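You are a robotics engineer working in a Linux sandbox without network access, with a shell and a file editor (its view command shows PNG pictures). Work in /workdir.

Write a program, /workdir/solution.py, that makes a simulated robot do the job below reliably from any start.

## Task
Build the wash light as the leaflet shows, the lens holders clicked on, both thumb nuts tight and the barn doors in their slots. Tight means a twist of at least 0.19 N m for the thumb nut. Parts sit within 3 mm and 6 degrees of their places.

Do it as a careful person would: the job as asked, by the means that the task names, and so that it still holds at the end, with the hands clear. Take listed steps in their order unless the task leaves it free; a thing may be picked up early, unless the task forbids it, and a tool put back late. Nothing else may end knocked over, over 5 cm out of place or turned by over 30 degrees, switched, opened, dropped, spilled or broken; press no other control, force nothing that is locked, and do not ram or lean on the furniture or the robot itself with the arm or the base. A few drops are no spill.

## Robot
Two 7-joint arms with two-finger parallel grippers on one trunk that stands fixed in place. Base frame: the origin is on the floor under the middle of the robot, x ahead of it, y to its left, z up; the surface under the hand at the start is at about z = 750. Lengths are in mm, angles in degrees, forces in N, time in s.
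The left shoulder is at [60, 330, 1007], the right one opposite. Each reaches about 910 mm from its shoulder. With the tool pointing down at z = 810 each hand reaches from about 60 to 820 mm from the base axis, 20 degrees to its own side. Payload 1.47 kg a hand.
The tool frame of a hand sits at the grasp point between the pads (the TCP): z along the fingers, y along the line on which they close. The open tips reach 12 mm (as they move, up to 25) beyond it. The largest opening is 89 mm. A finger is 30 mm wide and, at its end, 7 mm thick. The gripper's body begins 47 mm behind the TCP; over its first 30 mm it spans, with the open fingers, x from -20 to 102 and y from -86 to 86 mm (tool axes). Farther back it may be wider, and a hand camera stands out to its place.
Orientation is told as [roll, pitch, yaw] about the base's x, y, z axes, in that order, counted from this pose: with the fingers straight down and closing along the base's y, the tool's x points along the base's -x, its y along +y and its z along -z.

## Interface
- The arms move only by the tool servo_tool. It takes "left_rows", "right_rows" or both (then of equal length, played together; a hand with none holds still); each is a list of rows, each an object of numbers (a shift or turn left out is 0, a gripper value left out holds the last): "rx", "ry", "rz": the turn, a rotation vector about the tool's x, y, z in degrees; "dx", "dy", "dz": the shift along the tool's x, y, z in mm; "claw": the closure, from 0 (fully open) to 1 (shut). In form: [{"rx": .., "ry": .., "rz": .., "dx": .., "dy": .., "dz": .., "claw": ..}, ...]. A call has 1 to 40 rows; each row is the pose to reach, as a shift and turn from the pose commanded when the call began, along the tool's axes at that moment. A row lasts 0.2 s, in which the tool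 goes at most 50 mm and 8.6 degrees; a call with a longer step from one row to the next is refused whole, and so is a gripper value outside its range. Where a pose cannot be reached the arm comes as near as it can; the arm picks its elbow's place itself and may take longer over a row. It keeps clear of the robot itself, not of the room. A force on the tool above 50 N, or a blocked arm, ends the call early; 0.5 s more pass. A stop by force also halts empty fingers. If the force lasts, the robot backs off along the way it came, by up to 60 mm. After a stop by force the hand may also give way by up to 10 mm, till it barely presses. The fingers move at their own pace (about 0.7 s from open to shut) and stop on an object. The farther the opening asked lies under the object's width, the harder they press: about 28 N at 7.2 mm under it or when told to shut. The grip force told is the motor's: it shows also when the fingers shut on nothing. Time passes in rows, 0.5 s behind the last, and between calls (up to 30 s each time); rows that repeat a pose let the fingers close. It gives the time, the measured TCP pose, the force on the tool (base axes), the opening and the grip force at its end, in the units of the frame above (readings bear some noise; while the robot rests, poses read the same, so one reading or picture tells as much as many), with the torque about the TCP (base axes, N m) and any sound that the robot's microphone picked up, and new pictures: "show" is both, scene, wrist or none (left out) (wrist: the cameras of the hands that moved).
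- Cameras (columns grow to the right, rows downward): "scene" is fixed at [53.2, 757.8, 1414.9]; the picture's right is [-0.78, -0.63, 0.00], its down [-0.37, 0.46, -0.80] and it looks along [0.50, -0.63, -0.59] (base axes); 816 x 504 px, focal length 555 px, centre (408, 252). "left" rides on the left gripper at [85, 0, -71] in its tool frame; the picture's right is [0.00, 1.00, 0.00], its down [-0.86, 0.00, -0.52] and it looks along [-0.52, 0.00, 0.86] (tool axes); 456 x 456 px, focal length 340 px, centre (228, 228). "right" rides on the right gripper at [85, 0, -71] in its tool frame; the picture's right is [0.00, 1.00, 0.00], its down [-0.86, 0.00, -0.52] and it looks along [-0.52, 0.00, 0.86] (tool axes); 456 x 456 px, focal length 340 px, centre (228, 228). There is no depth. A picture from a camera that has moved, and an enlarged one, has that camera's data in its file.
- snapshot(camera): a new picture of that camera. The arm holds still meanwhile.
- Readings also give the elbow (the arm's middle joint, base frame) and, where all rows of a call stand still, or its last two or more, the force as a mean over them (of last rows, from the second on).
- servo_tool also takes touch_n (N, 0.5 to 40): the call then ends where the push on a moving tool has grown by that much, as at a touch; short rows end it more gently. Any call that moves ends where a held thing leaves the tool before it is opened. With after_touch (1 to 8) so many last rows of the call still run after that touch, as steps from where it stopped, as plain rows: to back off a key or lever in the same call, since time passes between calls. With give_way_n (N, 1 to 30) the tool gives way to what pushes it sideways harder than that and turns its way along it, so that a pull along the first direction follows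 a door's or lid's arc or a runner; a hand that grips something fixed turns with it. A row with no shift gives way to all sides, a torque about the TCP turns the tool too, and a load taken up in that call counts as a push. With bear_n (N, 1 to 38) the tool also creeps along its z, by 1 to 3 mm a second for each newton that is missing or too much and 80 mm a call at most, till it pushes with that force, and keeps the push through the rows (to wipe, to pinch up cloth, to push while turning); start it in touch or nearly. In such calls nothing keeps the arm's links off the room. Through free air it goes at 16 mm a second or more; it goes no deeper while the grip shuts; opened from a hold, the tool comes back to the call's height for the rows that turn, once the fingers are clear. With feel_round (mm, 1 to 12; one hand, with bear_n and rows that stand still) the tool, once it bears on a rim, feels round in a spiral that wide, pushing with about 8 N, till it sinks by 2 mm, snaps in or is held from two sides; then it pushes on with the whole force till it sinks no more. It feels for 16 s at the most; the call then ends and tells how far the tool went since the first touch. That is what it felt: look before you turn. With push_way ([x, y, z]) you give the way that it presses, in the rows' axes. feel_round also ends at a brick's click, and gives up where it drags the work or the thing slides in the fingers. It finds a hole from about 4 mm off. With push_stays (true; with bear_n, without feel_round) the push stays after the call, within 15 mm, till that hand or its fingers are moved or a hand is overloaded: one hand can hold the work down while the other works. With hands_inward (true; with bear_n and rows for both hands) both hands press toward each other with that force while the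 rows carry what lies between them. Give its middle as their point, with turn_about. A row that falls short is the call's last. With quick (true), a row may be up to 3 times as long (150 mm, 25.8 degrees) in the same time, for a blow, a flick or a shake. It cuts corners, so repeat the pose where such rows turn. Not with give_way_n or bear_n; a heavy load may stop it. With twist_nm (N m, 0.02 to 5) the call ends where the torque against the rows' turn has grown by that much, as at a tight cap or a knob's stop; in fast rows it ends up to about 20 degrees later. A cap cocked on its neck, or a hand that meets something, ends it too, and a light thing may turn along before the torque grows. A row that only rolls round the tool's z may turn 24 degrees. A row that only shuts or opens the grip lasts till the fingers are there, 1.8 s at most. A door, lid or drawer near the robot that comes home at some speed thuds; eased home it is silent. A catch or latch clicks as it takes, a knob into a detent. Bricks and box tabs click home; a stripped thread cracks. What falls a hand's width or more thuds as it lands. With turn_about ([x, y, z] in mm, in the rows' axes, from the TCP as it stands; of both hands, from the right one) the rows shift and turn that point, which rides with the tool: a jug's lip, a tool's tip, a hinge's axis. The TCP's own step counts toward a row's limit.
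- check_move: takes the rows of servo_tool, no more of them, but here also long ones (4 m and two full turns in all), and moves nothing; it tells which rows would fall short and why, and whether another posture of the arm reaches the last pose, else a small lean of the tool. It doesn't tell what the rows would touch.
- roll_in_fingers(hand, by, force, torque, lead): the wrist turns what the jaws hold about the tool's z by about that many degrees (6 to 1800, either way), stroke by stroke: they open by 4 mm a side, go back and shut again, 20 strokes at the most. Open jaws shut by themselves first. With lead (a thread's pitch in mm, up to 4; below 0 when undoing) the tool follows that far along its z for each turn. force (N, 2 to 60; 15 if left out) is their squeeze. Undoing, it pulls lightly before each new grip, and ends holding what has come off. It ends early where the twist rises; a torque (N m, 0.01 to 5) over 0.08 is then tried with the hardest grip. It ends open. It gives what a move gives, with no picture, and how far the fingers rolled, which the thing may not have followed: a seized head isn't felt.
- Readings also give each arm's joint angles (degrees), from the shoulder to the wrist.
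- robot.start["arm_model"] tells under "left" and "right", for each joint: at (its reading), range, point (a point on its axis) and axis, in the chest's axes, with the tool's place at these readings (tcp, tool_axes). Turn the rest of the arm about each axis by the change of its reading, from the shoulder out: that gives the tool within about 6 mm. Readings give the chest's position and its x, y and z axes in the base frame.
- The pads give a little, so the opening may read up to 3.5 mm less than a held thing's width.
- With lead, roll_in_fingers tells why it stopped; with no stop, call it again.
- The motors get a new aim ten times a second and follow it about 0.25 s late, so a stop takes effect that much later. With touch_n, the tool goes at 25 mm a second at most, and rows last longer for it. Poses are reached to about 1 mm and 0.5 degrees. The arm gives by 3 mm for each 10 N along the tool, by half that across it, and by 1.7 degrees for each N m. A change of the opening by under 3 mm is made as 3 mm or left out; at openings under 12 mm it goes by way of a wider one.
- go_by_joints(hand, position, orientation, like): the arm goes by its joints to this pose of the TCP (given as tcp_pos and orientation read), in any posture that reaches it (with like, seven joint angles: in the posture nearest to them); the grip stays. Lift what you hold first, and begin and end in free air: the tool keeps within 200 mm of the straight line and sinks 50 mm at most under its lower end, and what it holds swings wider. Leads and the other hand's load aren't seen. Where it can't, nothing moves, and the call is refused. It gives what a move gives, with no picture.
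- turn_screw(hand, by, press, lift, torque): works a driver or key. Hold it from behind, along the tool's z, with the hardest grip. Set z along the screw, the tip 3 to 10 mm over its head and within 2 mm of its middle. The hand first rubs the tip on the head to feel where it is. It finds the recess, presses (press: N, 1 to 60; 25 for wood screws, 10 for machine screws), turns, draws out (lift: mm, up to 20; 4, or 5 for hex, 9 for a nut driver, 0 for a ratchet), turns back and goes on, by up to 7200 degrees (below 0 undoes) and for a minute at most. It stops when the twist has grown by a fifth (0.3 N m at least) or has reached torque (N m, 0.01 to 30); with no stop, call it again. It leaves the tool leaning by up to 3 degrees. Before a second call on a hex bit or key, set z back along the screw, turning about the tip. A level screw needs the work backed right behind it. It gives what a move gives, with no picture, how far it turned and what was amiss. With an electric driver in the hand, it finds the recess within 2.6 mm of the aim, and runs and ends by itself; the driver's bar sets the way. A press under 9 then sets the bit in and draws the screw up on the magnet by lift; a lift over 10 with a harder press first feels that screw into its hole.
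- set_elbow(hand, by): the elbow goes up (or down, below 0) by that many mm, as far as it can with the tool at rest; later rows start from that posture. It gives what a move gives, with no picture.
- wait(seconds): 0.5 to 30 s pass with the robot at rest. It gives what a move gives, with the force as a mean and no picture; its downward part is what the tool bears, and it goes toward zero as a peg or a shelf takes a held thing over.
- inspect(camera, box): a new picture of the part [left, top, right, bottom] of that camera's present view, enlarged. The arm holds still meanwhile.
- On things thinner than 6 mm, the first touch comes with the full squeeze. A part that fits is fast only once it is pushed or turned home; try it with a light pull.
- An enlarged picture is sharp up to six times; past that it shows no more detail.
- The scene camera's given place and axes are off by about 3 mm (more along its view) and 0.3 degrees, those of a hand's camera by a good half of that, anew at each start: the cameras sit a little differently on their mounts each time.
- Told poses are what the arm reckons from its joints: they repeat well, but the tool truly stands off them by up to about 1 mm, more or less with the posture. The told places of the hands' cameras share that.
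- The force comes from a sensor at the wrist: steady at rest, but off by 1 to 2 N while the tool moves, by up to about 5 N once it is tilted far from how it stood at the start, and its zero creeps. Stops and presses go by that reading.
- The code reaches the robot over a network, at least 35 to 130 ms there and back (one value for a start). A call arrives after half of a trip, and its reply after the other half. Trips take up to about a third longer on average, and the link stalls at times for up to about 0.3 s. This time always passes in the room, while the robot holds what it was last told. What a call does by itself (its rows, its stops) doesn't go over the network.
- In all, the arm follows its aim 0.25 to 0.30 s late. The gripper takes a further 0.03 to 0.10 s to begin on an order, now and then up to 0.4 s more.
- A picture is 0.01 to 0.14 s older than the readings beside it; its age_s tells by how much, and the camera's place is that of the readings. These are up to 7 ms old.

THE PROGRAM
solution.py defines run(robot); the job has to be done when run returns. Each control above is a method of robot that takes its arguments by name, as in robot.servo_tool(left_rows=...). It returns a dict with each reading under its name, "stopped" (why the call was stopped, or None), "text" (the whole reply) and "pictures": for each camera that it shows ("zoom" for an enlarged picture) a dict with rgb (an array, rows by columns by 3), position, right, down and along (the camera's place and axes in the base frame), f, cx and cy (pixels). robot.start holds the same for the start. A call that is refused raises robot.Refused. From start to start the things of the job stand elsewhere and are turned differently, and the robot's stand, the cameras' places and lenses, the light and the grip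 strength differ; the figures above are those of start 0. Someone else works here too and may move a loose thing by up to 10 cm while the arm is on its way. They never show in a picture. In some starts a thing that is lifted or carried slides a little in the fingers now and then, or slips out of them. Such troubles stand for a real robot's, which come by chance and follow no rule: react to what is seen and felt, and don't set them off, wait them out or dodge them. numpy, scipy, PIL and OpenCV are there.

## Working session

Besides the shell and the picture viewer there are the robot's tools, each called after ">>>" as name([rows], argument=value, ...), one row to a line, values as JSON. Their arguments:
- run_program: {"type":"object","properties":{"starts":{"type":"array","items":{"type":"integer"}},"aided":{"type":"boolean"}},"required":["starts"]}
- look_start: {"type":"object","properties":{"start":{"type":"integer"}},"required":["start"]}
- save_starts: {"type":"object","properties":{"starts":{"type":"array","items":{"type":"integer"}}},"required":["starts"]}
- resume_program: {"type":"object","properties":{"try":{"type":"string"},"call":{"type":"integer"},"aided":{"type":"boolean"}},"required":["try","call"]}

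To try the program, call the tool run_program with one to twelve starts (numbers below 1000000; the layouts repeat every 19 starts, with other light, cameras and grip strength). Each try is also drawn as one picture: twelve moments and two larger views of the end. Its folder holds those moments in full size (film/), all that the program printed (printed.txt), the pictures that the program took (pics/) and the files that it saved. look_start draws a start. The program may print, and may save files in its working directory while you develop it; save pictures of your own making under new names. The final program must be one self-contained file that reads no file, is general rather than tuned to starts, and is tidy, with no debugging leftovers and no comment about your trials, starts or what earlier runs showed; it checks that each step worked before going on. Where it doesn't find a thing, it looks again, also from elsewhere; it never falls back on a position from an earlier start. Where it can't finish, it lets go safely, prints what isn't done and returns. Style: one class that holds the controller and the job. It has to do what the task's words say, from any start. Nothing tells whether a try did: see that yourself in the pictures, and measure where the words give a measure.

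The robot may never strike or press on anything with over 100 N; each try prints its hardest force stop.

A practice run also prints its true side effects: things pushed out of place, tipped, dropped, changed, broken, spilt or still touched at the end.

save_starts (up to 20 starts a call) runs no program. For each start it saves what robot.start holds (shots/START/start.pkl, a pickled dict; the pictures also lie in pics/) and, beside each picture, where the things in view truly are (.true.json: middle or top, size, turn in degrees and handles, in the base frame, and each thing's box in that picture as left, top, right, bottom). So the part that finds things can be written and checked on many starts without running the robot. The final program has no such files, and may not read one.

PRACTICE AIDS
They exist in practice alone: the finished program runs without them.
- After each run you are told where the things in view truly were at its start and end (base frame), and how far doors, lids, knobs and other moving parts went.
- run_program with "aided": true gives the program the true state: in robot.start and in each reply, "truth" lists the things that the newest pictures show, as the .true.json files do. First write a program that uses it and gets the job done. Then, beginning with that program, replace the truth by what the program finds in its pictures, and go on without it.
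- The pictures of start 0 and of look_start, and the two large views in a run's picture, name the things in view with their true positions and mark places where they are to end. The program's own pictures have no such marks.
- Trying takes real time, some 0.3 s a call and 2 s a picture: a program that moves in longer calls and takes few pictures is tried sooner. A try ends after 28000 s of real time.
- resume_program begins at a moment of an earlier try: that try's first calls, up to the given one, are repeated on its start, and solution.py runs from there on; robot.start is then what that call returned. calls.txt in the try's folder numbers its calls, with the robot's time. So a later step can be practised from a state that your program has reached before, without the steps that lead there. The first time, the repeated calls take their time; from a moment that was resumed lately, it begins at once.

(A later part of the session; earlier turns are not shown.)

View /workdir/runs/016_start36/film.png

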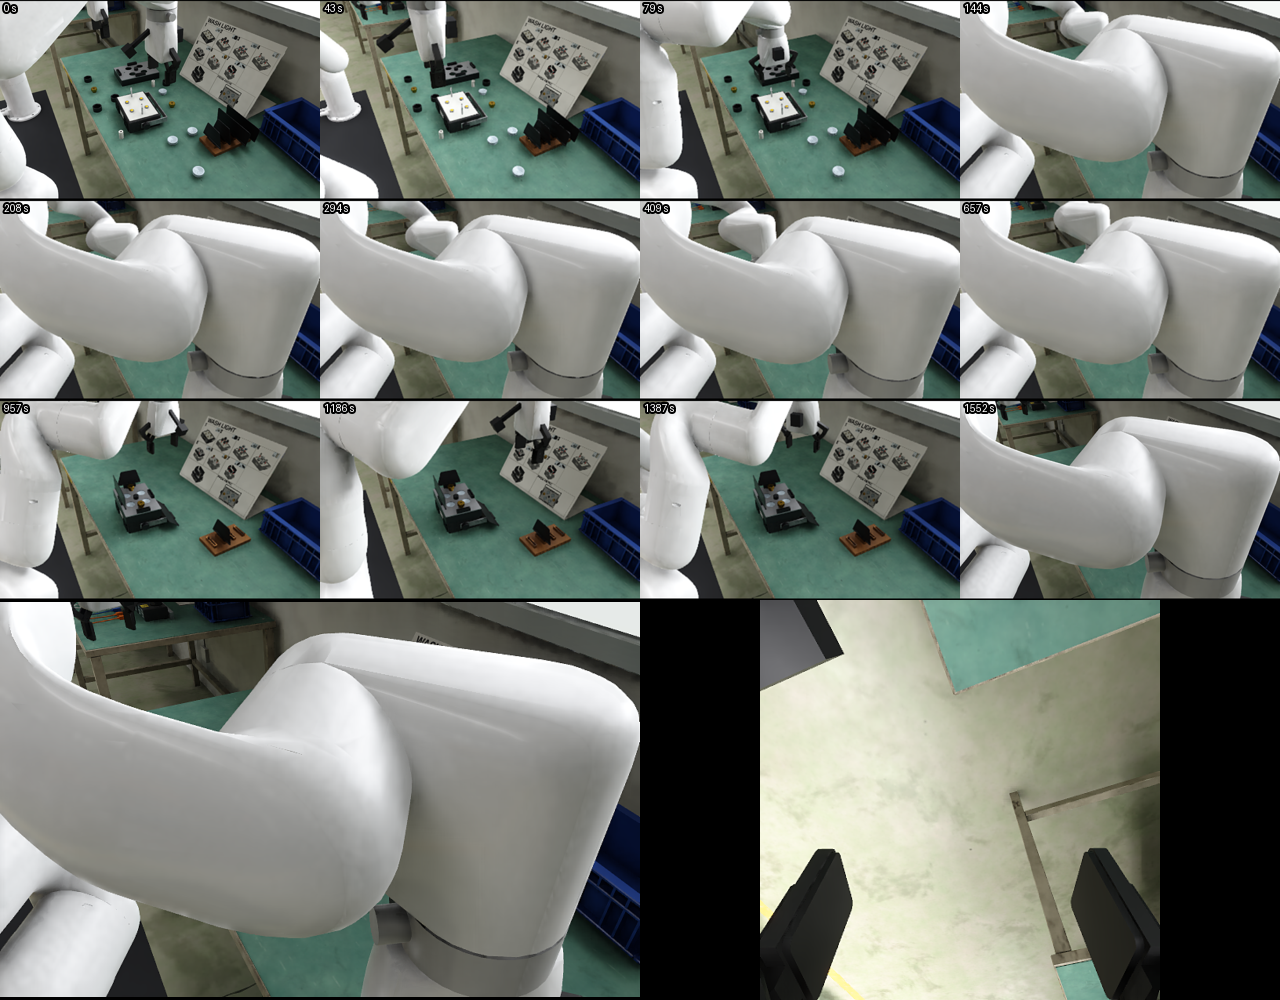

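```bash
cd /workdir && wc -l src/*.py && cat src/a_head.py src/a_poses.py src/b0.py
```

```text
   18 src/a_head.py
   56 src/a_poses.py
  127 src/b0.py
  179 src/c_vision.py
   95 src/d_find.py
  168 src/e_hand.py
  381 src/f_robot.py
  359 src/g_job.py
 1383 total
"""Build the wash light: lens holders, lenses, spacers, cover, thumb nuts, barn doors.

Every part is found in the hand cameras' pictures and measured by fitting the outline of a
small model to the edges in them. A part in the fingers and the place it goes to are measured
in the same picture, and the last millimetres are made by touch.

Lengths are mm, angles degrees, poses 4 x 4 matrices in the base frame. A part's own frame
has its origin under the middle of its foot.
"""
import contextlib
import itertools
from types import SimpleNamespace

import cv2
import numpy as np
from scipy import ndimage
from scipy.spatial.transform import Rotation


# ---------------------------------------------------------------- poses and pictures

def pose(xyz=(0, 0, 0), yaw=0.0, pitch=0.0, roll=0.0):
    frame = np.eye(4)
    frame[:3, :3] = Rotation.from_euler("xyz", [roll, pitch, yaw], degrees=True).as_matrix()
    frame[:3, 3] = xyz
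    return frame


def inverse(frame):
    return np.linalg.inv(frame)


def apply(frame, points):
    return np.asarray(points, float) @ frame[:3, :3].T + frame[:3, 3]


def shifted(frame, xyz):
    return pose(xyz) @ frame


def heading(frame):
    """The turn of a frame about the vertical, taken from its y axis."""
    return np.degrees(np.arctan2(-frame[0, 1], frame[1, 1]))


def slant(frame):
    return np.degrees(np.arccos(np.clip(frame[2, 2], -1, 1)))


def wrap(angle, period=360.0):
    return (angle + period / 2) % period - period / 2


def apart(a, b):
    """Level distance between two points."""
    return float(np.hypot(a[0] - b[0], a[1] - b[1]))


def camera_of(picture):
    camera = np.eye(4)
    camera[:3] = np.stack([picture[key] for key in ("right", "down", "along", "position")], 1)
    return camera


def project(view, points):
    """Pixel (column, row) and depth of points of the base frame."""
    local = apply(inverse(view.camera), points)
    depth = np.maximum(local[..., 2], 1e-3)
    return local[..., :2] / depth[..., None] * view.f + view.centre, depth


def sample(image, pixels, blend=cv2.INTER_LINEAR):
    grid = np.clip(pixels - 0.5, -9999, 9999).astype(np.float32)
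    return cv2.remap(image, grid[..., 0], grid[..., 1], blend, borderMode=cv2.BORDER_CONSTANT)


# ---------------------------------------------------------------- models of the parts

def piece(form, a, b, low, high, at, bevel, tone, flare=0.0):
    """One solid of a model. Its tone is 1 if it is lighter than what lies behind it, -1 if
    darker, 0 if either, and None if its outline is of no use for measuring."""
    return SimpleNamespace(form=form, a=a, b=b, low=low, high=high, x=at[0], y=at[1],
                           bevel=bevel, tone=tone, flare=flare)


def disc(radius, low, high, at=(0, 0), bevel=0.0, tone=0):
    return piece("disc", radius, radius, low, high, at, bevel, tone)


def hole(radius, low, high, at=(0, 0), bevel=0.0, tone=0):
    return piece("hole", radius, radius, low, high, at, bevel, tone)


def block(half_x, half_y, low, high, at=(0, 0), bevel=0.0, tone=0, flare=0.0):
    """A box; its half length grows by flare from its foot to its top."""
    return piece("block", half_x, half_y, low, high, at, bevel, tone, flare)


def raised(model, frame):
    """A model shifted to a frame's origin."""
    x, y, z = frame[:3, 3]
    return [piece(p.form, p.a, p.b, p.low + z, p.high + z, (p.x + x, p.y + y), p.bevel, p.tone) for p in model]


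def ring(radius, count=12, at=(0, 0)):
    angle = np.arange(count) * 2 * np.pi / count
    return radius * np.c_[np.cos(angle), np.sin(angle)] + at


def grid(*axes):
    return np.array(list(itertools.product(*axes)), float)


def border(half_x, half_y):
    return np.vstack([grid((-half_x, half_x), np.linspace(-0.8, 0.8, 4) * half_y),
                      grid(np.linspace(-0.8, 0.8, 5) * half_x, (-half_y, half_y))])


def door(name, half_foot, half_top):
    plate = block(half_foot, 1, 16, 72, tone=-1, flare=half_top - half_foot)
    return SimpleNamespace(name=name, length=half_top, model=[plate, block(half_foot, 2.5, 11.5, 16.5, tone=None),
                                             block(20, 2, 0, 11.5, tone=-1)],
                           solid=[block(max(half_foot, half_top), 3, 0, 72)],
                           width=2.0, tips=32.0, opening=15, entry=11.0, entered=4.0, stop=0.0,
                           turns=HALF_TURN, symmetry=HALF_TURN)


def is_door(kind):
    return kind is SHORT_DOOR or kind is LONG_DOOR


LEDS = grid((-29, 29), (-29, 29))
STUDS = grid((-60, 60), (0,))
SOCKETS = [(0, -58, 0), (0, 58, 0), (-86, 0, 90), (86, 0, 90)]
BOARD, STUD_TOP, PLATE, SOCKET_TOP, RACK_FLOOR = 56.0, 101.0, 34.0, 45.0, 14.0
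COVER_FOOT, THREAD = 55.0, 3.5
ANY_TURN, HALF_TURN = tuple(range(0, 360, 15)), (0, 180)

# A kind of thing has a model for measuring, a solid for keeping clear of it and a pattern for
# finding it: (colour, height, points in plan). A part also has the width and the height above
# its foot at which the fingertips take it, and the opening with which they come.
HOUSING = SimpleNamespace(
    name="housing",
    model=[block(80, 54, BOARD - 0.8, BOARD, tone=1)] + [disc(5.4, 60.7, 60.7, at) for at in LEDS]
    + [disc(3, BOARD, STUD_TOP, at, tone=None) for at in STUDS],
    solid=[block(87, 66, 0, BOARD), block(94, 42, 0, 43, (0, 42)), block(105, 18, 0, 48)]
    + [disc(4, 0, STUD_TOP, at) for at in STUDS],
    pattern=[("pale", BOARD, np.vstack([border(74, 49), grid((-8, 8), (-8, 8))])),
             ("dim", BOARD - 1, border(84, 58)), ("bare", 30, border(120, 104))])
COVER = SimpleNamespace(
    name="cover", width=20.0, tips=PLATE + 2.5, opening=40, entry=15.0, entered=3.0, stop=0.0,
    turns=ANY_TURN, symmetry=HALF_TURN,
    model=[block(93, 65, 0, PLATE, tone=None), block(93, 65, PLATE, PLATE), disc(10, PLATE, 48, bevel=0.8, tone=-1)]
    + [block(*((6, 24) if turn else (24, 6)), PLATE, SOCKET_TOP, (x, y), tone=-1) for x, y, turn in SOCKETS]
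    + [hole(15.45, PLATE - 1.5, PLATE, at) for at in LEDS] + [hole(3.4, PLATE - 1.5, PLATE, at) for at in STUDS],
    solid=[block(93, 65, 0, PLATE), disc(10, 0, 48)]
    + [block(*((6, 24) if turn else (24, 6)), 0, SOCKET_TOP, (x, y)) for x, y, turn in SOCKETS],
    pattern=[("grey", PLATE, np.vstack([grid((-80, -55, 55, 80), (-55, -38, 38, 55)), grid((0,), (-30, 30))])),
             ("dark", SOCKET_TOP - 3, np.vstack([grid((-86, 86), (-15, 0, 15)), grid((-15, 0, 15), (-58, 58))])),
             ("bare", PLATE / 2, border(110, 82))])
RACK = SimpleNamespace(
    name="door rack",
    model=[block(44.8, 77.5, 0, RACK_FLOOR, bevel=0.8), block(44.5, 77.4, RACK_FLOOR - 0.3, RACK_FLOOR - 0.3)]
    + [block(20.7, 2.7, 25, 25, (0, y), tone=-1) for y in (-60, -20, 20, 60)],
    solid=[block(45, 78, 0, 25)],
    pattern=[("brown", RACK_FLOOR, grid((-38, -15, 15, 38), (-72, -42, 0))),
             ("bare", 10, np.vstack([grid((-35, 0, 35), (-92,)), grid((-60, 60), (-75, -50))]))])
HOLDER = SimpleNamespace(
    name="lens holder", width=35.5, tips=6.5, opening=54, entry=5.0, entered=2.5, stop=0.0,
    turns=ANY_TURN, symmetry=ANY_TURN,
    model=[disc(18, 0, 20, bevel=0.5, tone=-1)], solid=[disc(18, 0, 20)],
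    pattern=[("dark", 18, np.vstack([ring(15), ring(11, 6)])), ("bare", 12, ring(27, 16))])
LENS = SimpleNamespace(
    name="lens", width=36.0, tips=8.8, opening=54, entry=7.5, entered=2.2, stop=0.0,
    turns=ANY_TURN, symmetry=ANY_TURN,
    model=[disc(13.8, 0, 6), disc(18, 6, 16, bevel=0.6)], solid=[disc(18, 0, 17)],
    pattern=[("pale", 14, np.vstack([ring(14), ring(6, 4)])), ("bare", 11, ring(25, 16))])
SPACER = SimpleNamespace(
    name="spacer", width=16.0, tips=3.0, opening=36, entry=45.0, entered=38.0, stop=30.0,
    turns=ANY_TURN, symmetry=ANY_TURN,
    model=[disc(8, 0, 30, bevel=0.5), hole(3.4, 0, 30, bevel=1, tone=1)], solid=[disc(8, 0, 30)],
    pattern=[("grey", 27, ring(6, 8)), ("bare", 24, ring(15, 16))])
NUT = SimpleNamespace(
    name="thumb nut", width=25.3, tips=3.0, opening=44, entry=12.0, entered=8.5, stop=THREAD,
    turns=ANY_TURN, symmetry=ANY_TURN,
    model=[disc(9, 0, 8), disc(12.2, 8, 20), hole(3.5, 0, 20, tone=1)], solid=[disc(13, 0, 20)],
    pattern=[("brass", 18, np.vstack([ring(9.5, 8), ring(6, 4)])), ("bare", 14, ring(19, 16))])
SHORT_DOOR, LONG_DOOR = door("short barn door", 46.3, 31), door("long barn door", 74.3, 79)
SPACER_TOP = [disc(7.8, 30, 30), hole(3.6, 29, 30, bevel=0.5, tone=1)]
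RACKED = [(SHORT_DOOR, -60), (SHORT_DOOR, -20), (LONG_DOOR, 20), (LONG_DOOR, 60)]


YOKE = np.c_[grid(range(-60, 61, 10), (83,)), [32.0] * 13]

# The leaflet's steps: which kind of part goes where in the housing's frame.
STEPS = [[(HOLDER, pose((*at, BOARD))) for at in LEDS],
         [(LENS, pose((*at, BOARD + 12.5))) for at in LEDS],
         [(SPACER, pose((*at, BOARD))) for at in STUDS],
         [(COVER, pose((0, 0, COVER_FOOT)))],
         [(NUT, pose((*at, COVER_FOOT + PLATE))) for at in STUDS],
         [(SHORT_DOOR if turn else LONG_DOOR, pose((x, y, COVER_FOOT + PLATE), turn)) for x, y, turn in SOCKETS]]
```

```bash
cd /workdir && cat src/c_vision.py src/d_find.py src/e_hand.py
```

```text
# ---------------------------------------------------------------- fitting models to edges

def widening(piece, z):
    return 1 + piece.flare / piece.a * (z - piece.low) / max(piece.high - piece.low, 1)


def filled(model, points, margin=-0.3):
    """Which points (in the model's frame) lie in its material, grown by the margin."""
    inside = np.zeros(points.shape[:-1], bool)
    for piece in model:
        x, y, z = points[..., 0] - piece.x, points[..., 1] - piece.y, points[..., 2]
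        if piece.form == "hole":
            inside &= ~((x * x + y * y < (piece.a - margin) ** 2) & (z > piece.low - 1) & (z < piece.high + 1))
            continue
        grow = margin - piece.bevel / 2
        level = (z > piece.low - grow) & (z < piece.high + grow)
        if piece.form == "disc":
            inside |= level & (x * x + y * y < (piece.a + grow) ** 2)
        else:
            inside |= level & (abs(x) < piece.a * widening(piece, z) + grow) & (abs(y) < piece.b + grow)
    return inside


def perimeter(piece, gap):
    """Points round a piece's plan, and the level normals that point out of the material."""
    if piece.form == "block":
        points, normals = [], []
        for nx, ny in ((1, 0), (0, 1), (-1, 0), (0, -1)):
            out, along = (piece.a, piece.b) if nx else (piece.b, piece.a)
            count = max(2, int(2 * along / gap))
            run = (np.arange(count) + 0.5) / count * 2 * along - along
            points.append(np.c_[nx * out - ny * run, ny * out + nx * run])
            normals.append(np.tile([nx, ny], (count, 1)))
        return np.vstack(points) + [piece.x, piece.y], np.vstack(normals).astype(float)
    angle = np.linspace(0, 2 * np.pi, max(20, int(2 * np.pi * piece.a / gap)), endpoint=False)
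    radial = np.c_[np.cos(angle), np.sin(angle)]
    return radial * piece.a + [piece.x, piece.y], -radial if piece.form == "hole" else radial


def upright_edges(piece, eye):
    """Where the walls of a piece turn away from the eye: (point, normal) in plan."""
    middle = np.array([piece.x, piece.y])
    to_eye = eye[:2] - middle
    if piece.form == "disc" and np.hypot(*to_eye) > piece.a + 3:
        base, spread = np.arctan2(to_eye[1], to_eye[0]), np.arccos(piece.a / np.hypot(*to_eye))
        normals = [np.array([np.cos(a), np.sin(a)]) for a in (base - spread, base + spread)]
        return [(middle + piece.a * n, n) for n in normals]
    if piece.form == "block":
        corners = [np.array(s) * [piece.a, piece.b] for s in itertools.product((1, -1), repeat=2)]
        return [(middle + c, np.sign(c)) for c in corners if np.prod((to_eye - c) * np.sign(c)) < 0]
    return []


def outline(model, eye, gap):
    """Points on the model's silhouette: rows of place, tangent, outward normal and tone."""
    rows = [np.zeros((0, 10))]
    for piece in (p for p in model if p.tone is not None):
        plan, normal = perimeter(piece, gap)
        zero, bevel = np.zeros((len(plan), 1)), piece.bevel
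        profile = [(bevel, piece.low, -90, -45), (0, piece.low + bevel, -45, 0),
                   (0, piece.high - bevel, 0, 45), (bevel, piece.high, 45, 90)]
        for inset, z, *slopes in profile[2:] if piece.form == "hole" else profile:
            place = np.c_[(plan - inset * normal) * [widening(piece, z), 1], zero + z]
            faces = [np.c_[normal * np.cos(s), zero + np.sin(s)] for s in np.radians(slopes)]
            seen = [np.sum(face * (eye - place), 1) > 0 for face in faces]
            row = np.c_[place, -normal[:, 1], normal[:, 0], zero, faces[0] + faces[1], zero + piece.tone]
            rows.append(row[seen[0] != seen[1]])
        for (x, y), out in upright_edges(piece, eye):
            for z in np.arange(piece.low + bevel + 1, piece.high - bevel - 0.9, gap):
                here, above = x * widening(piece, z), x * widening(piece, z + 1)
                rows.append([[here, y, z, above - here, 0, 1, *out, 0, piece.tone]])
    return np.vstack(rows)


def edge_profiles(model, frame, view, blockers, reach, gap):
    """The visible outline points and, across each, how strong an edge the picture has."""
    eye = apply(inverse(frame), view.camera[:3, 3])
    rows = outline(model, eye, gap)
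    pixels, depth = project(view, apply(frame, rows[:, :3]))
    keep = sample(view.open, pixels[None])[0] > 0.99 if len(rows) else np.zeros(0, bool)
    rows, pixels, depth = rows[keep], pixels[keep], depth[keep]
    way = eye - rows[:, :3]
    way /= np.linalg.norm(way, axis=1, keepdims=True)
    sight = rows[:, None, :3] + way[:, None] * np.arange(1, 120, 1.3)[:, None]
    hidden = filled(model, sight).any(1)
    for other, other_frame in blockers:
        hidden |= filled(other, apply(inverse(other_frame) @ frame, sight), 0.5).any(1)
    tangent = project(view, apply(frame, rows[:, :3] + 0.1 * rows[:, 3:6]))[0] - pixels
    outward = project(view, apply(frame, rows[:, :3] + 0.1 * rows[:, 6:9]))[0] - pixels
    length = np.linalg.norm(tangent, axis=1)
    keep = ~hidden & (length * depth / view.f > 0.02)
    if keep.sum() < 3:
        return None
    rows, pixels, scale = rows[keep], pixels[keep], view.f / depth[keep]
    tangent = tangent[keep] / length[keep, None]
    normal = tangent[:, ::-1] * [1, -1]
    normal *= np.where(np.sum(normal * outward[keep], 1) < 0, -1, 1)[:, None]
    span = int(2 * min(reach * np.median(scale), 70)) + 8
    across = pixels[:, None] + normal[:, None] * (np.arange(-span, span + 1) / 2)[:, None]
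    colour = sum(sample(view.smooth, across + side * tangent[:, None]) for side in (-1, 0, 1)) / 3
    slope = ndimage.gaussian_filter1d(colour, 1.3, axis=1, order=1) * 2
    strength = np.linalg.norm(slope, axis=2)
    strength[slope.sum(2) * rows[:, 9:] > 0] = 0
    strength[sample(view.open, across) < 0.5] = 0
    contrast = strength / (2.5 + 0.03 * np.linalg.norm(colour, axis=2))
    return SimpleNamespace(points=rows[:, :3], pixels=pixels, normal=normal, scale=scale,
                           strength=strength, contrast=contrast, span=span)


def edge_peaks(found):
    """Offsets (pixels) of the edges across each outline point, and their weights."""
    before, here, after = found.strength[:, :-2], found.strength[:, 1:-1], found.strength[:, 2:]
    peak = (here > before) & (here >= after) & (found.contrast[:, 1:-1] > 1)
    fine = 0.5 * (before - after) / np.minimum(before - 2 * here + after, -1e-6)
    offset = (np.arange(1, 2 * found.span) - found.span + np.clip(fine, -0.5, 0.5)) / 2
    return offset, peak * np.minimum(found.contrast[:, 1:-1], 8)


def coarse_step(sets, spread):
    """The change of the parameters that lays the most outline points on edges."""
    rng = np.random.default_rng(0)
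    best = np.zeros((1, len(spread)))
    for width, blur, count in ((1.0, 1.6, 2500), (0.3, 0.8, 1200), (0.1, 0.4, 600)):
        tries = best[rng.integers(len(best), size=count)] + rng.normal(size=(count, len(spread))) * spread * width
        tries = np.vstack([best, tries])
        score = np.zeros(len(tries))
        for found in sets:
            merit = np.clip(found.contrast - 0.6, 0, 2.5)
            size = max(1, int(2 * blur * np.median(found.scale)))
            merit = ndimage.uniform_filter1d(ndimage.maximum_filter1d(merit, size, axis=1), size + 1, axis=1)
            some = np.arange(0, len(merit), 1 + len(merit) // 250)
            index = np.clip(np.rint(2 * tries @ found.slope[some].T).astype(int) + found.span, 0, 2 * found.span)
            score += merit[some, index].mean(1) * len(merit)
        score *= 1 - 0.01 * np.sum((tries / spread) ** 2, 1)
        best = tries[np.argsort(-score)[:12]]
    return best[0]


def fit(model, views, place, spread, blockers=(), reach=8.0, gap=1.5):
    """Fit the parameters x of place(x, view), a pose of the model, to the views.

    x is expected to be zero within spread. The result's support is the share of the visible
    outline that lies on an edge, and its error the uncertainty that is left of x.
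    """
    spread = np.array(spread, float)
    x = np.zeros(len(spread))
    result = SimpleNamespace(x=x, frame=place(x, views[0]), support=0.0, count=0, error=spread)
    for coarse, width in ((True, reach), (False, 2.5), (False, 1.5)):
        sets = []
        for view in views:
            frame = place(x, view)
            found = edge_profiles(model, frame, view, blockers, width, gap)
            if found:
                moved = [project(view, apply(place(x + 0.01 * e, view), found.points))[0] for e in np.eye(len(x))]
                found.slope = np.stack([np.sum((m - found.pixels) * found.normal, 1) * 100 for m in moved], 1)
                found.offset, found.weight = edge_peaks(found)
                sets.append(found)
        if not sets:
            return result
        step = coarse_step(sets, spread) if coarse else np.zeros(len(x))
        for tolerance in (0.8, 0.6, 0.45, 0.35, 0.3):
            matrix, vector = np.diag(spread ** -2.0), -(x + step) / spread ** 2
            hits = []
            for found in sets:
                miss = found.offset - (found.slope @ step)[:, None]
                allowed = np.maximum(tolerance * found.scale, 2.0 * tolerance)[:, None]
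                weight = found.weight * np.exp(-0.5 * (miss / allowed) ** 2)
                chosen = np.arange(len(miss)), weight.argmax(1)
                hits.append((weight[chosen] > 0) & (abs(miss[chosen]) < 1.6 * allowed[:, 0]))
                trust = np.minimum(found.weight[chosen], 3) / 3 * np.exp(-0.5 * (miss[chosen] / allowed[:, 0]) ** 2)
                matrix = matrix + (found.slope.T * trust) @ found.slope
                vector = vector + (found.slope.T * trust) @ miss[chosen]
            step = step + np.linalg.solve(matrix, vector)
        x = x + step
    hits = np.concatenate(hits)
    return SimpleNamespace(x=x, frame=place(x, views[0]), support=float(hits.mean()), count=int(hits.sum()),
                           error=np.sqrt(np.diag(np.linalg.inv(matrix))))


# ---------------------------------------------------------------- finding things by colour

def ramp(value, zero, one):
    return np.clip((value - zero) / (one - zero), 0, 1)


def bench_colour(smooth):
    """The colour of the green bench top in a picture, or None if it shows too little of it."""
    red, green, blue = smooth.reshape(-1, 3)[::7].T
    bench = (green > 1.2 * red) & (green > 0.9 * blue) & (blue > red) & (green > 40)
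    return np.median(np.c_[red, green, blue][bench], 0) if bench.mean() > 0.04 else None


def colours(view):
    """How far each pixel is of each colour, judged against the bench top."""
    if view.colours is None:
        red, green, blue = np.moveaxis(view.smooth / view.bench * [0.69, 1.0, 0.87], 2, 0).astype(np.float32) + 0.02
        dark = ramp(np.maximum(red, green), 0.5, 0.33)
        bare = ramp(green / red, 1.17, 1.3) * ramp(blue / green, 1.25, 1.1) * ramp(green, 0.2, 0.35)
        brown = ramp(green / red, 0.8, 0.7)
        grey = ramp(green / red, 1.27, 1.15) * ramp(blue / red, 0.7, 0.85) * ramp(red, 0.35, 0.55)
        pale = grey * ramp(red, 0.7, 1.0)
        view.colours = dict(dark=dark, bare=bare, brown=brown, grey=grey, pale=pale, dim=(1 - pale) * (1 - bare),
                            blue=ramp(blue / green, 1.3, 1.6),
                            brass=ramp(blue / green, 0.72, 0.58) * ramp(green / red, 0.58, 0.68))
    return view.colours


def plan_view(views, colour, z, corner, shape, cell):
    """A map (rows along x) of a colour on a level plane; steep views count most."""
    total, weights = np.zeros(shape, np.float32), np.full(shape, 1e-3, np.float32)
    xs, ys = corner[0] + cell * np.arange(shape[0])[:, None], corner[1] + cell * np.arange(shape[1])
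    for view in views:
        lens = np.array([[view.f, 0, view.centre[0] - 0.5], [0, view.f, view.centre[1] - 0.5], [0, 0, 1]])
        plane = np.array([[0, cell, corner[0]], [cell, 0, corner[1]], [0, 0, z], [0, 0, 1]])
        warp = lens @ inverse(view.camera)[:3] @ plane
        seen = cv2.warpPerspective(np.dstack([colours(view)[colour], view.open]), warp, shape[::-1],
                                   flags=cv2.INTER_LINEAR | cv2.WARP_INVERSE_MAP)
        eye, along = view.camera[:3, 3], view.camera[:3, 2]
        ahead = (xs - eye[0]) * along[0] + (ys - eye[1]) * along[1] + (z - eye[2]) * along[2] > 0
        weight = seen[..., 1] * ahead / (1 + ((xs - eye[0]) ** 2 + (ys - eye[1]) ** 2) / (eye[2] - z) ** 2) ** 3
        total += weight * seen[..., 0]
        weights += weight
    return total / weights


def matches(pattern, views, floor, middle, half, count):
    """Where in a region of a level floor a pattern shows best: (score, frame), best first."""
    size = max(abs(points).max() for _, _, points in pattern)
    cell = 2.0 if size < 40 else 3.0
    rim = int(1.5 * size / cell) + 2
    rows, columns = (int(2 * h / cell) for h in half)
    corner = np.subtract(middle[:2], half)
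    maps = [plan_view(views, colour, floor + z, corner - rim * cell, (rows + 2 * rim, columns + 2 * rim), cell)
            for colour, z, _ in pattern]
    best, turns = np.zeros((rows, columns), np.float32), np.zeros((rows, columns))
    for turn in range(0, 360, 5) if size >= 40 else (0,):
        score = 1.0
        for chart, (_, _, points) in zip(maps, pattern):
            cells = np.rint(points @ pose(yaw=turn)[:2, :2].T / cell).astype(int) + rim
            score = score * sum(chart[i:i + rows, j:j + columns] for i, j in cells) / len(cells)
        turns[score > best] = turn
        best = np.maximum(best, score)
    best **= 2 / len(maps)
    peaks = np.argwhere((best == ndimage.maximum_filter(best, int(size / cell) * 2 + 1)) & (best > 0.15))
    found = [(float(best[i, j]), pose([*(corner + cell * np.array([i, j])), floor], turns[i, j])) for i, j in peaks]
    return sorted(found, key=lambda match: -match[0])[:count]


def nudged(frame, x):
    """A frame shifted by two or three numbers and, with a fourth, turned about its own upright."""
    x = np.r_[x, 0, 0]
    return shifted(frame, x[:3]) @ pose(yaw=x[3])


def measure(kind, frame, views, spread=4.0, blockers=()):
    """Fit a thing that stands near this frame: the best fit of the views that see it most steeply."""
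    top = apply(frame, (0, 0, kind.model[0].high))
    views = [view for view in views if sample(view.open, project(view, top[None, None])[0])[0, 0] > 0.5] or views
    views = sorted(views, key=lambda view: apart(view.camera[:3, 3], top))[:3]
    spreads = (spread, spread) if kind.model[0].form == "disc" else (spread, spread, 0.4, spread * 0.6)
    fits = [fit(kind.model, [view], lambda x, _: nudged(frame, x), spreads, blockers, reach=2.5 * spread + 2)
            for view in views]
    return max(fits, key=lambda found: found.support * min(found.count, 40))


def with_yoke(frame, views):
    """The housing's frame, turned so that its y axis points to the yoke."""
    def seen_through(side):
        pixels = [(view, project(view, apply(side, YOKE)[None])[0]) for view in views]
        return max(np.mean(sample(colours(view)["bare"] * view.open, at)) for view, at in pixels)

    return min((frame, frame @ pose(yaw=180)), key=seen_through)


# ---------------------------------------------------------------- the hands' shape and reach

DOWN = np.diag([-1.0, 1.0, -1.0, 1.0])
SHOULDERS = {"left": np.array([60.0, 330.0, 1007.0]), "right": np.array([60.0, -330.0, 1007.0])}
SIDES = {"left": 1, "right": -1}


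def tool(xyz, yaw, lean=0.0):
    """A pose of the tool; a lean above zero lifts the side of its camera."""
    return pose(xyz, yaw, lean) @ DOWN


def closure(opening):
    return float(np.interp(opening, (0, 17.8, 36, 48.6, 61.9, 88.9), (1, 0.8, 0.6, 0.45, 0.3, 0)))


def tip_depth(opening):
    """How far the fingertips reach beyond the TCP."""
    return np.sqrt(55 ** 2 - ((opening - 18) / 2) ** 2) - 29.7


def fingers(opening):
    """Pads, their ribs and their links, in the tool frame."""
    tip, inner = tip_depth(opening), opening / 2
    return [block(half_x, half_y, low, high, (0, side * (inner + half_y)))
            for side in (-1, 1) for half_x, half_y, low, high in
            ((15, 3.5, tip - 42, tip), (13, 6.5, tip - 42, tip - 10), (16, 13, -60, tip - 36))]


def finger_mask(view, tcp, opening):
    """1 where a hand camera's picture is free of its own fingers and of its border."""
    mask = np.zeros(view.smooth.shape[:2], np.float32)
    mask[3:-3, 3:-3] = 1
    for box in fingers(opening):
        corners = [(box.x + x * box.a, box.y + y * box.b, z) for x in (-1, 1) for y in (-1, 1)
                   for z in (box.low, box.high)]
        hull = cv2.convexHull(np.rint(project(view, apply(tcp, corners))[0]).astype(np.int32))
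        cv2.fillConvexPoly(mask, hull, 0)
        cv2.polylines(mask, [hull], True, 0, 5)
    return mask


def underside(opening):
    """Points (tool frame) that span the hand's lower faces, with a margin under the body."""
    points = [np.c_[grid(np.linspace(-box.a, box.a, 7), np.linspace(-box.b, box.b, 3) + box.y), [box.high] * 21]
              for box in fingers(opening)]
    for xs, z in ((np.linspace(-22, 104, 16), -41), (np.linspace(-55, 115, 12), -72)):
        plan = grid(xs, np.linspace(-86, 86, 21))
        points.append(np.c_[plan, np.full(len(plan), z)])
    return np.vstack(points)


def hull_points(solid):
    """Points round the foot and the top of each piece of a solid."""
    return [np.vstack([np.c_[plan, np.full(len(plan), z)] for z in (piece.low, piece.high)])
            for piece in solid for plan in [perimeter(piece, 4)[0]]]


def grip_on(kind, lean):
    """The tool's pose in the frame of a part that it holds with this lean."""
    slope, tip = np.radians(lean), tip_depth(kind.width)
    floor = PLATE if kind is COVER else 0
    tips = max(kind.tips, floor + 2.5 + 15 * abs(np.sin(slope)))
    return tool((0, 0, tips + 5 / np.cos(slope)), 0, lean) @ pose((0, 0, 5 - tip))


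def between(start, goal, share):
    """The pose at this share of the straight way from one pose to another."""
    turn = Rotation.from_matrix(start[:3, :3].T @ goal[:3, :3]).as_rotvec()
    frame = shifted(start, share * (goal[:3, 3] - start[:3, 3]))
    frame[:3, :3] = start[:3, :3] @ Rotation.from_rotvec(share * turn).as_matrix()
    return frame


def difference(start, goal):
    """Shift (mm) and turn (degrees) from one pose to another, along the axes of the first."""
    change = inverse(start) @ goal
    return change[:3, 3], Rotation.from_matrix(change[:3, :3]).as_rotvec(degrees=True)


def spare_reach(hand, frame):
    """How much farther the arm could stretch at this pose of its tool."""
    axis = frame[:3, 2]
    arm = frame[:3, 3] - 247 * axis - SHOULDERS[hand]
    along = arm @ axis
    return 649 - np.hypot(np.linalg.norm(arm - along * axis) - 76, along)


def bearing(hand, frame):
    x, y, _ = frame[:3, 3] - SHOULDERS[hand]
    return np.degrees(np.arctan2(y, x))


def wrist_turn(hand, frame):
    """About how far the last joint is from the middle of its range."""
    return wrap(heading(frame) - bearing(hand, frame) - 180)


def within_reach(hand, frame, spare=10.0):
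    """The pose, drawn toward the shoulder as far as it must be."""
    inward = -pose(yaw=bearing(hand, frame))[:3, 0]
    for _ in range(60):
        if spare_reach(hand, frame) >= spare:
            break
        frame = shifted(frame, 3 * inward)
    return frame


def sweep(hand, start, goal):
    """Poses from start to goal that swing about the shoulder and keep the last joint in range."""
    ends = [(apart(frame[:3, 3], SHOULDERS[hand]), bearing(hand, frame), wrist_turn(hand, frame), frame[2, 3])
            for frame in (start, goal)]
    leans = [pose(yaw=-heading(frame)) @ shifted(frame, -frame[:3, 3]) for frame in (start, goal)]
    turned = abs(ends[1][1] + ends[1][2] - ends[0][1] - ends[0][2])
    count = int(max(apart(start[:3, 3], goal[:3, 3]) / 25, turned / 7.5)) + 1
    path = []
    for share in np.linspace(0, 1, count + 1):
        radius, way, turn, z = np.multiply(ends[0], 1 - share) + np.multiply(ends[1], share)
        x, y, _ = SHOULDERS[hand] + radius * pose(yaw=way)[:3, 0]
        path.append(pose((x, y, z), way + turn + 180) @ between(*leans, share))
    return path


# ---------------------------------------------------------------- a map of heights

CELL, CORNER, SHAPE = 2.0, np.array([0.0, -800.0]), (550, 800)
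MARGINS = (2, 4, 6, 10, 14)


def cells(points):
    index = np.rint((np.asarray(points)[..., :2] - CORNER) / CELL).astype(int)
    return np.clip(index[..., 0], 0, SHAPE[0] - 1), np.clip(index[..., 1], 0, SHAPE[1] - 1)


def grown(chart, margin):
    size = 2 * int(margin / CELL) + 1
    return cv2.dilate(chart, cv2.getStructuringElement(cv2.MORPH_ELLIPSE, (size, size)))


def thing_of(kind, frame, base=None):
    """A thing that stands on the bench, or on the housing or the rack as its base."""
    return SimpleNamespace(kind=kind, frame=frame, base=base)


def with_things(heights, things):
    """A map of heights with the solids of these things added."""
    heights = heights.copy()
    for thing in things:
        for points in hull_points(thing.kind.solid):
            points, mask = apply(thing.frame, points), np.zeros(SHAPE, np.uint8)
            cv2.fillConvexPoly(mask, cv2.convexHull(np.stack(cells(points)[::-1], 1).astype(np.int32)), 1)
            heights[mask > 0] = np.maximum(heights[mask > 0], points[:, 2].max())
    return heights


def backdrop(views, floor, things):
    """The bench's free top, and the heights of what stands behind it: a bin, the leaning leaflet."""
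    bare = (plan_view(views, "bare", floor, CORNER, SHAPE, CELL) > 0.25).astype(np.float32)
    taken = with_things(np.zeros(SHAPE, np.float32), things) > 0
    top = (ndimage.binary_opening(bare > 0, iterations=3) | taken).astype(np.float32)
    top, rows = ndimage.binary_fill_holes(grown(1 - grown(top, 36), 36) == 0), np.arange(SHAPE[0])[:, None]
    foot = np.maximum.accumulate(rows * top)
    heights = np.clip((rows - foot) * CELL * 1.45, 0, 270) * (foot > 0)
    blue = ndimage.binary_opening(plan_view(views, "blue", floor, CORNER, SHAPE, CELL) > 0.4, iterations=5)
    heights = np.maximum(heights, 135 * grown(blue.astype(np.float32), 8))
    return top, (floor + heights).astype(np.float32)
```

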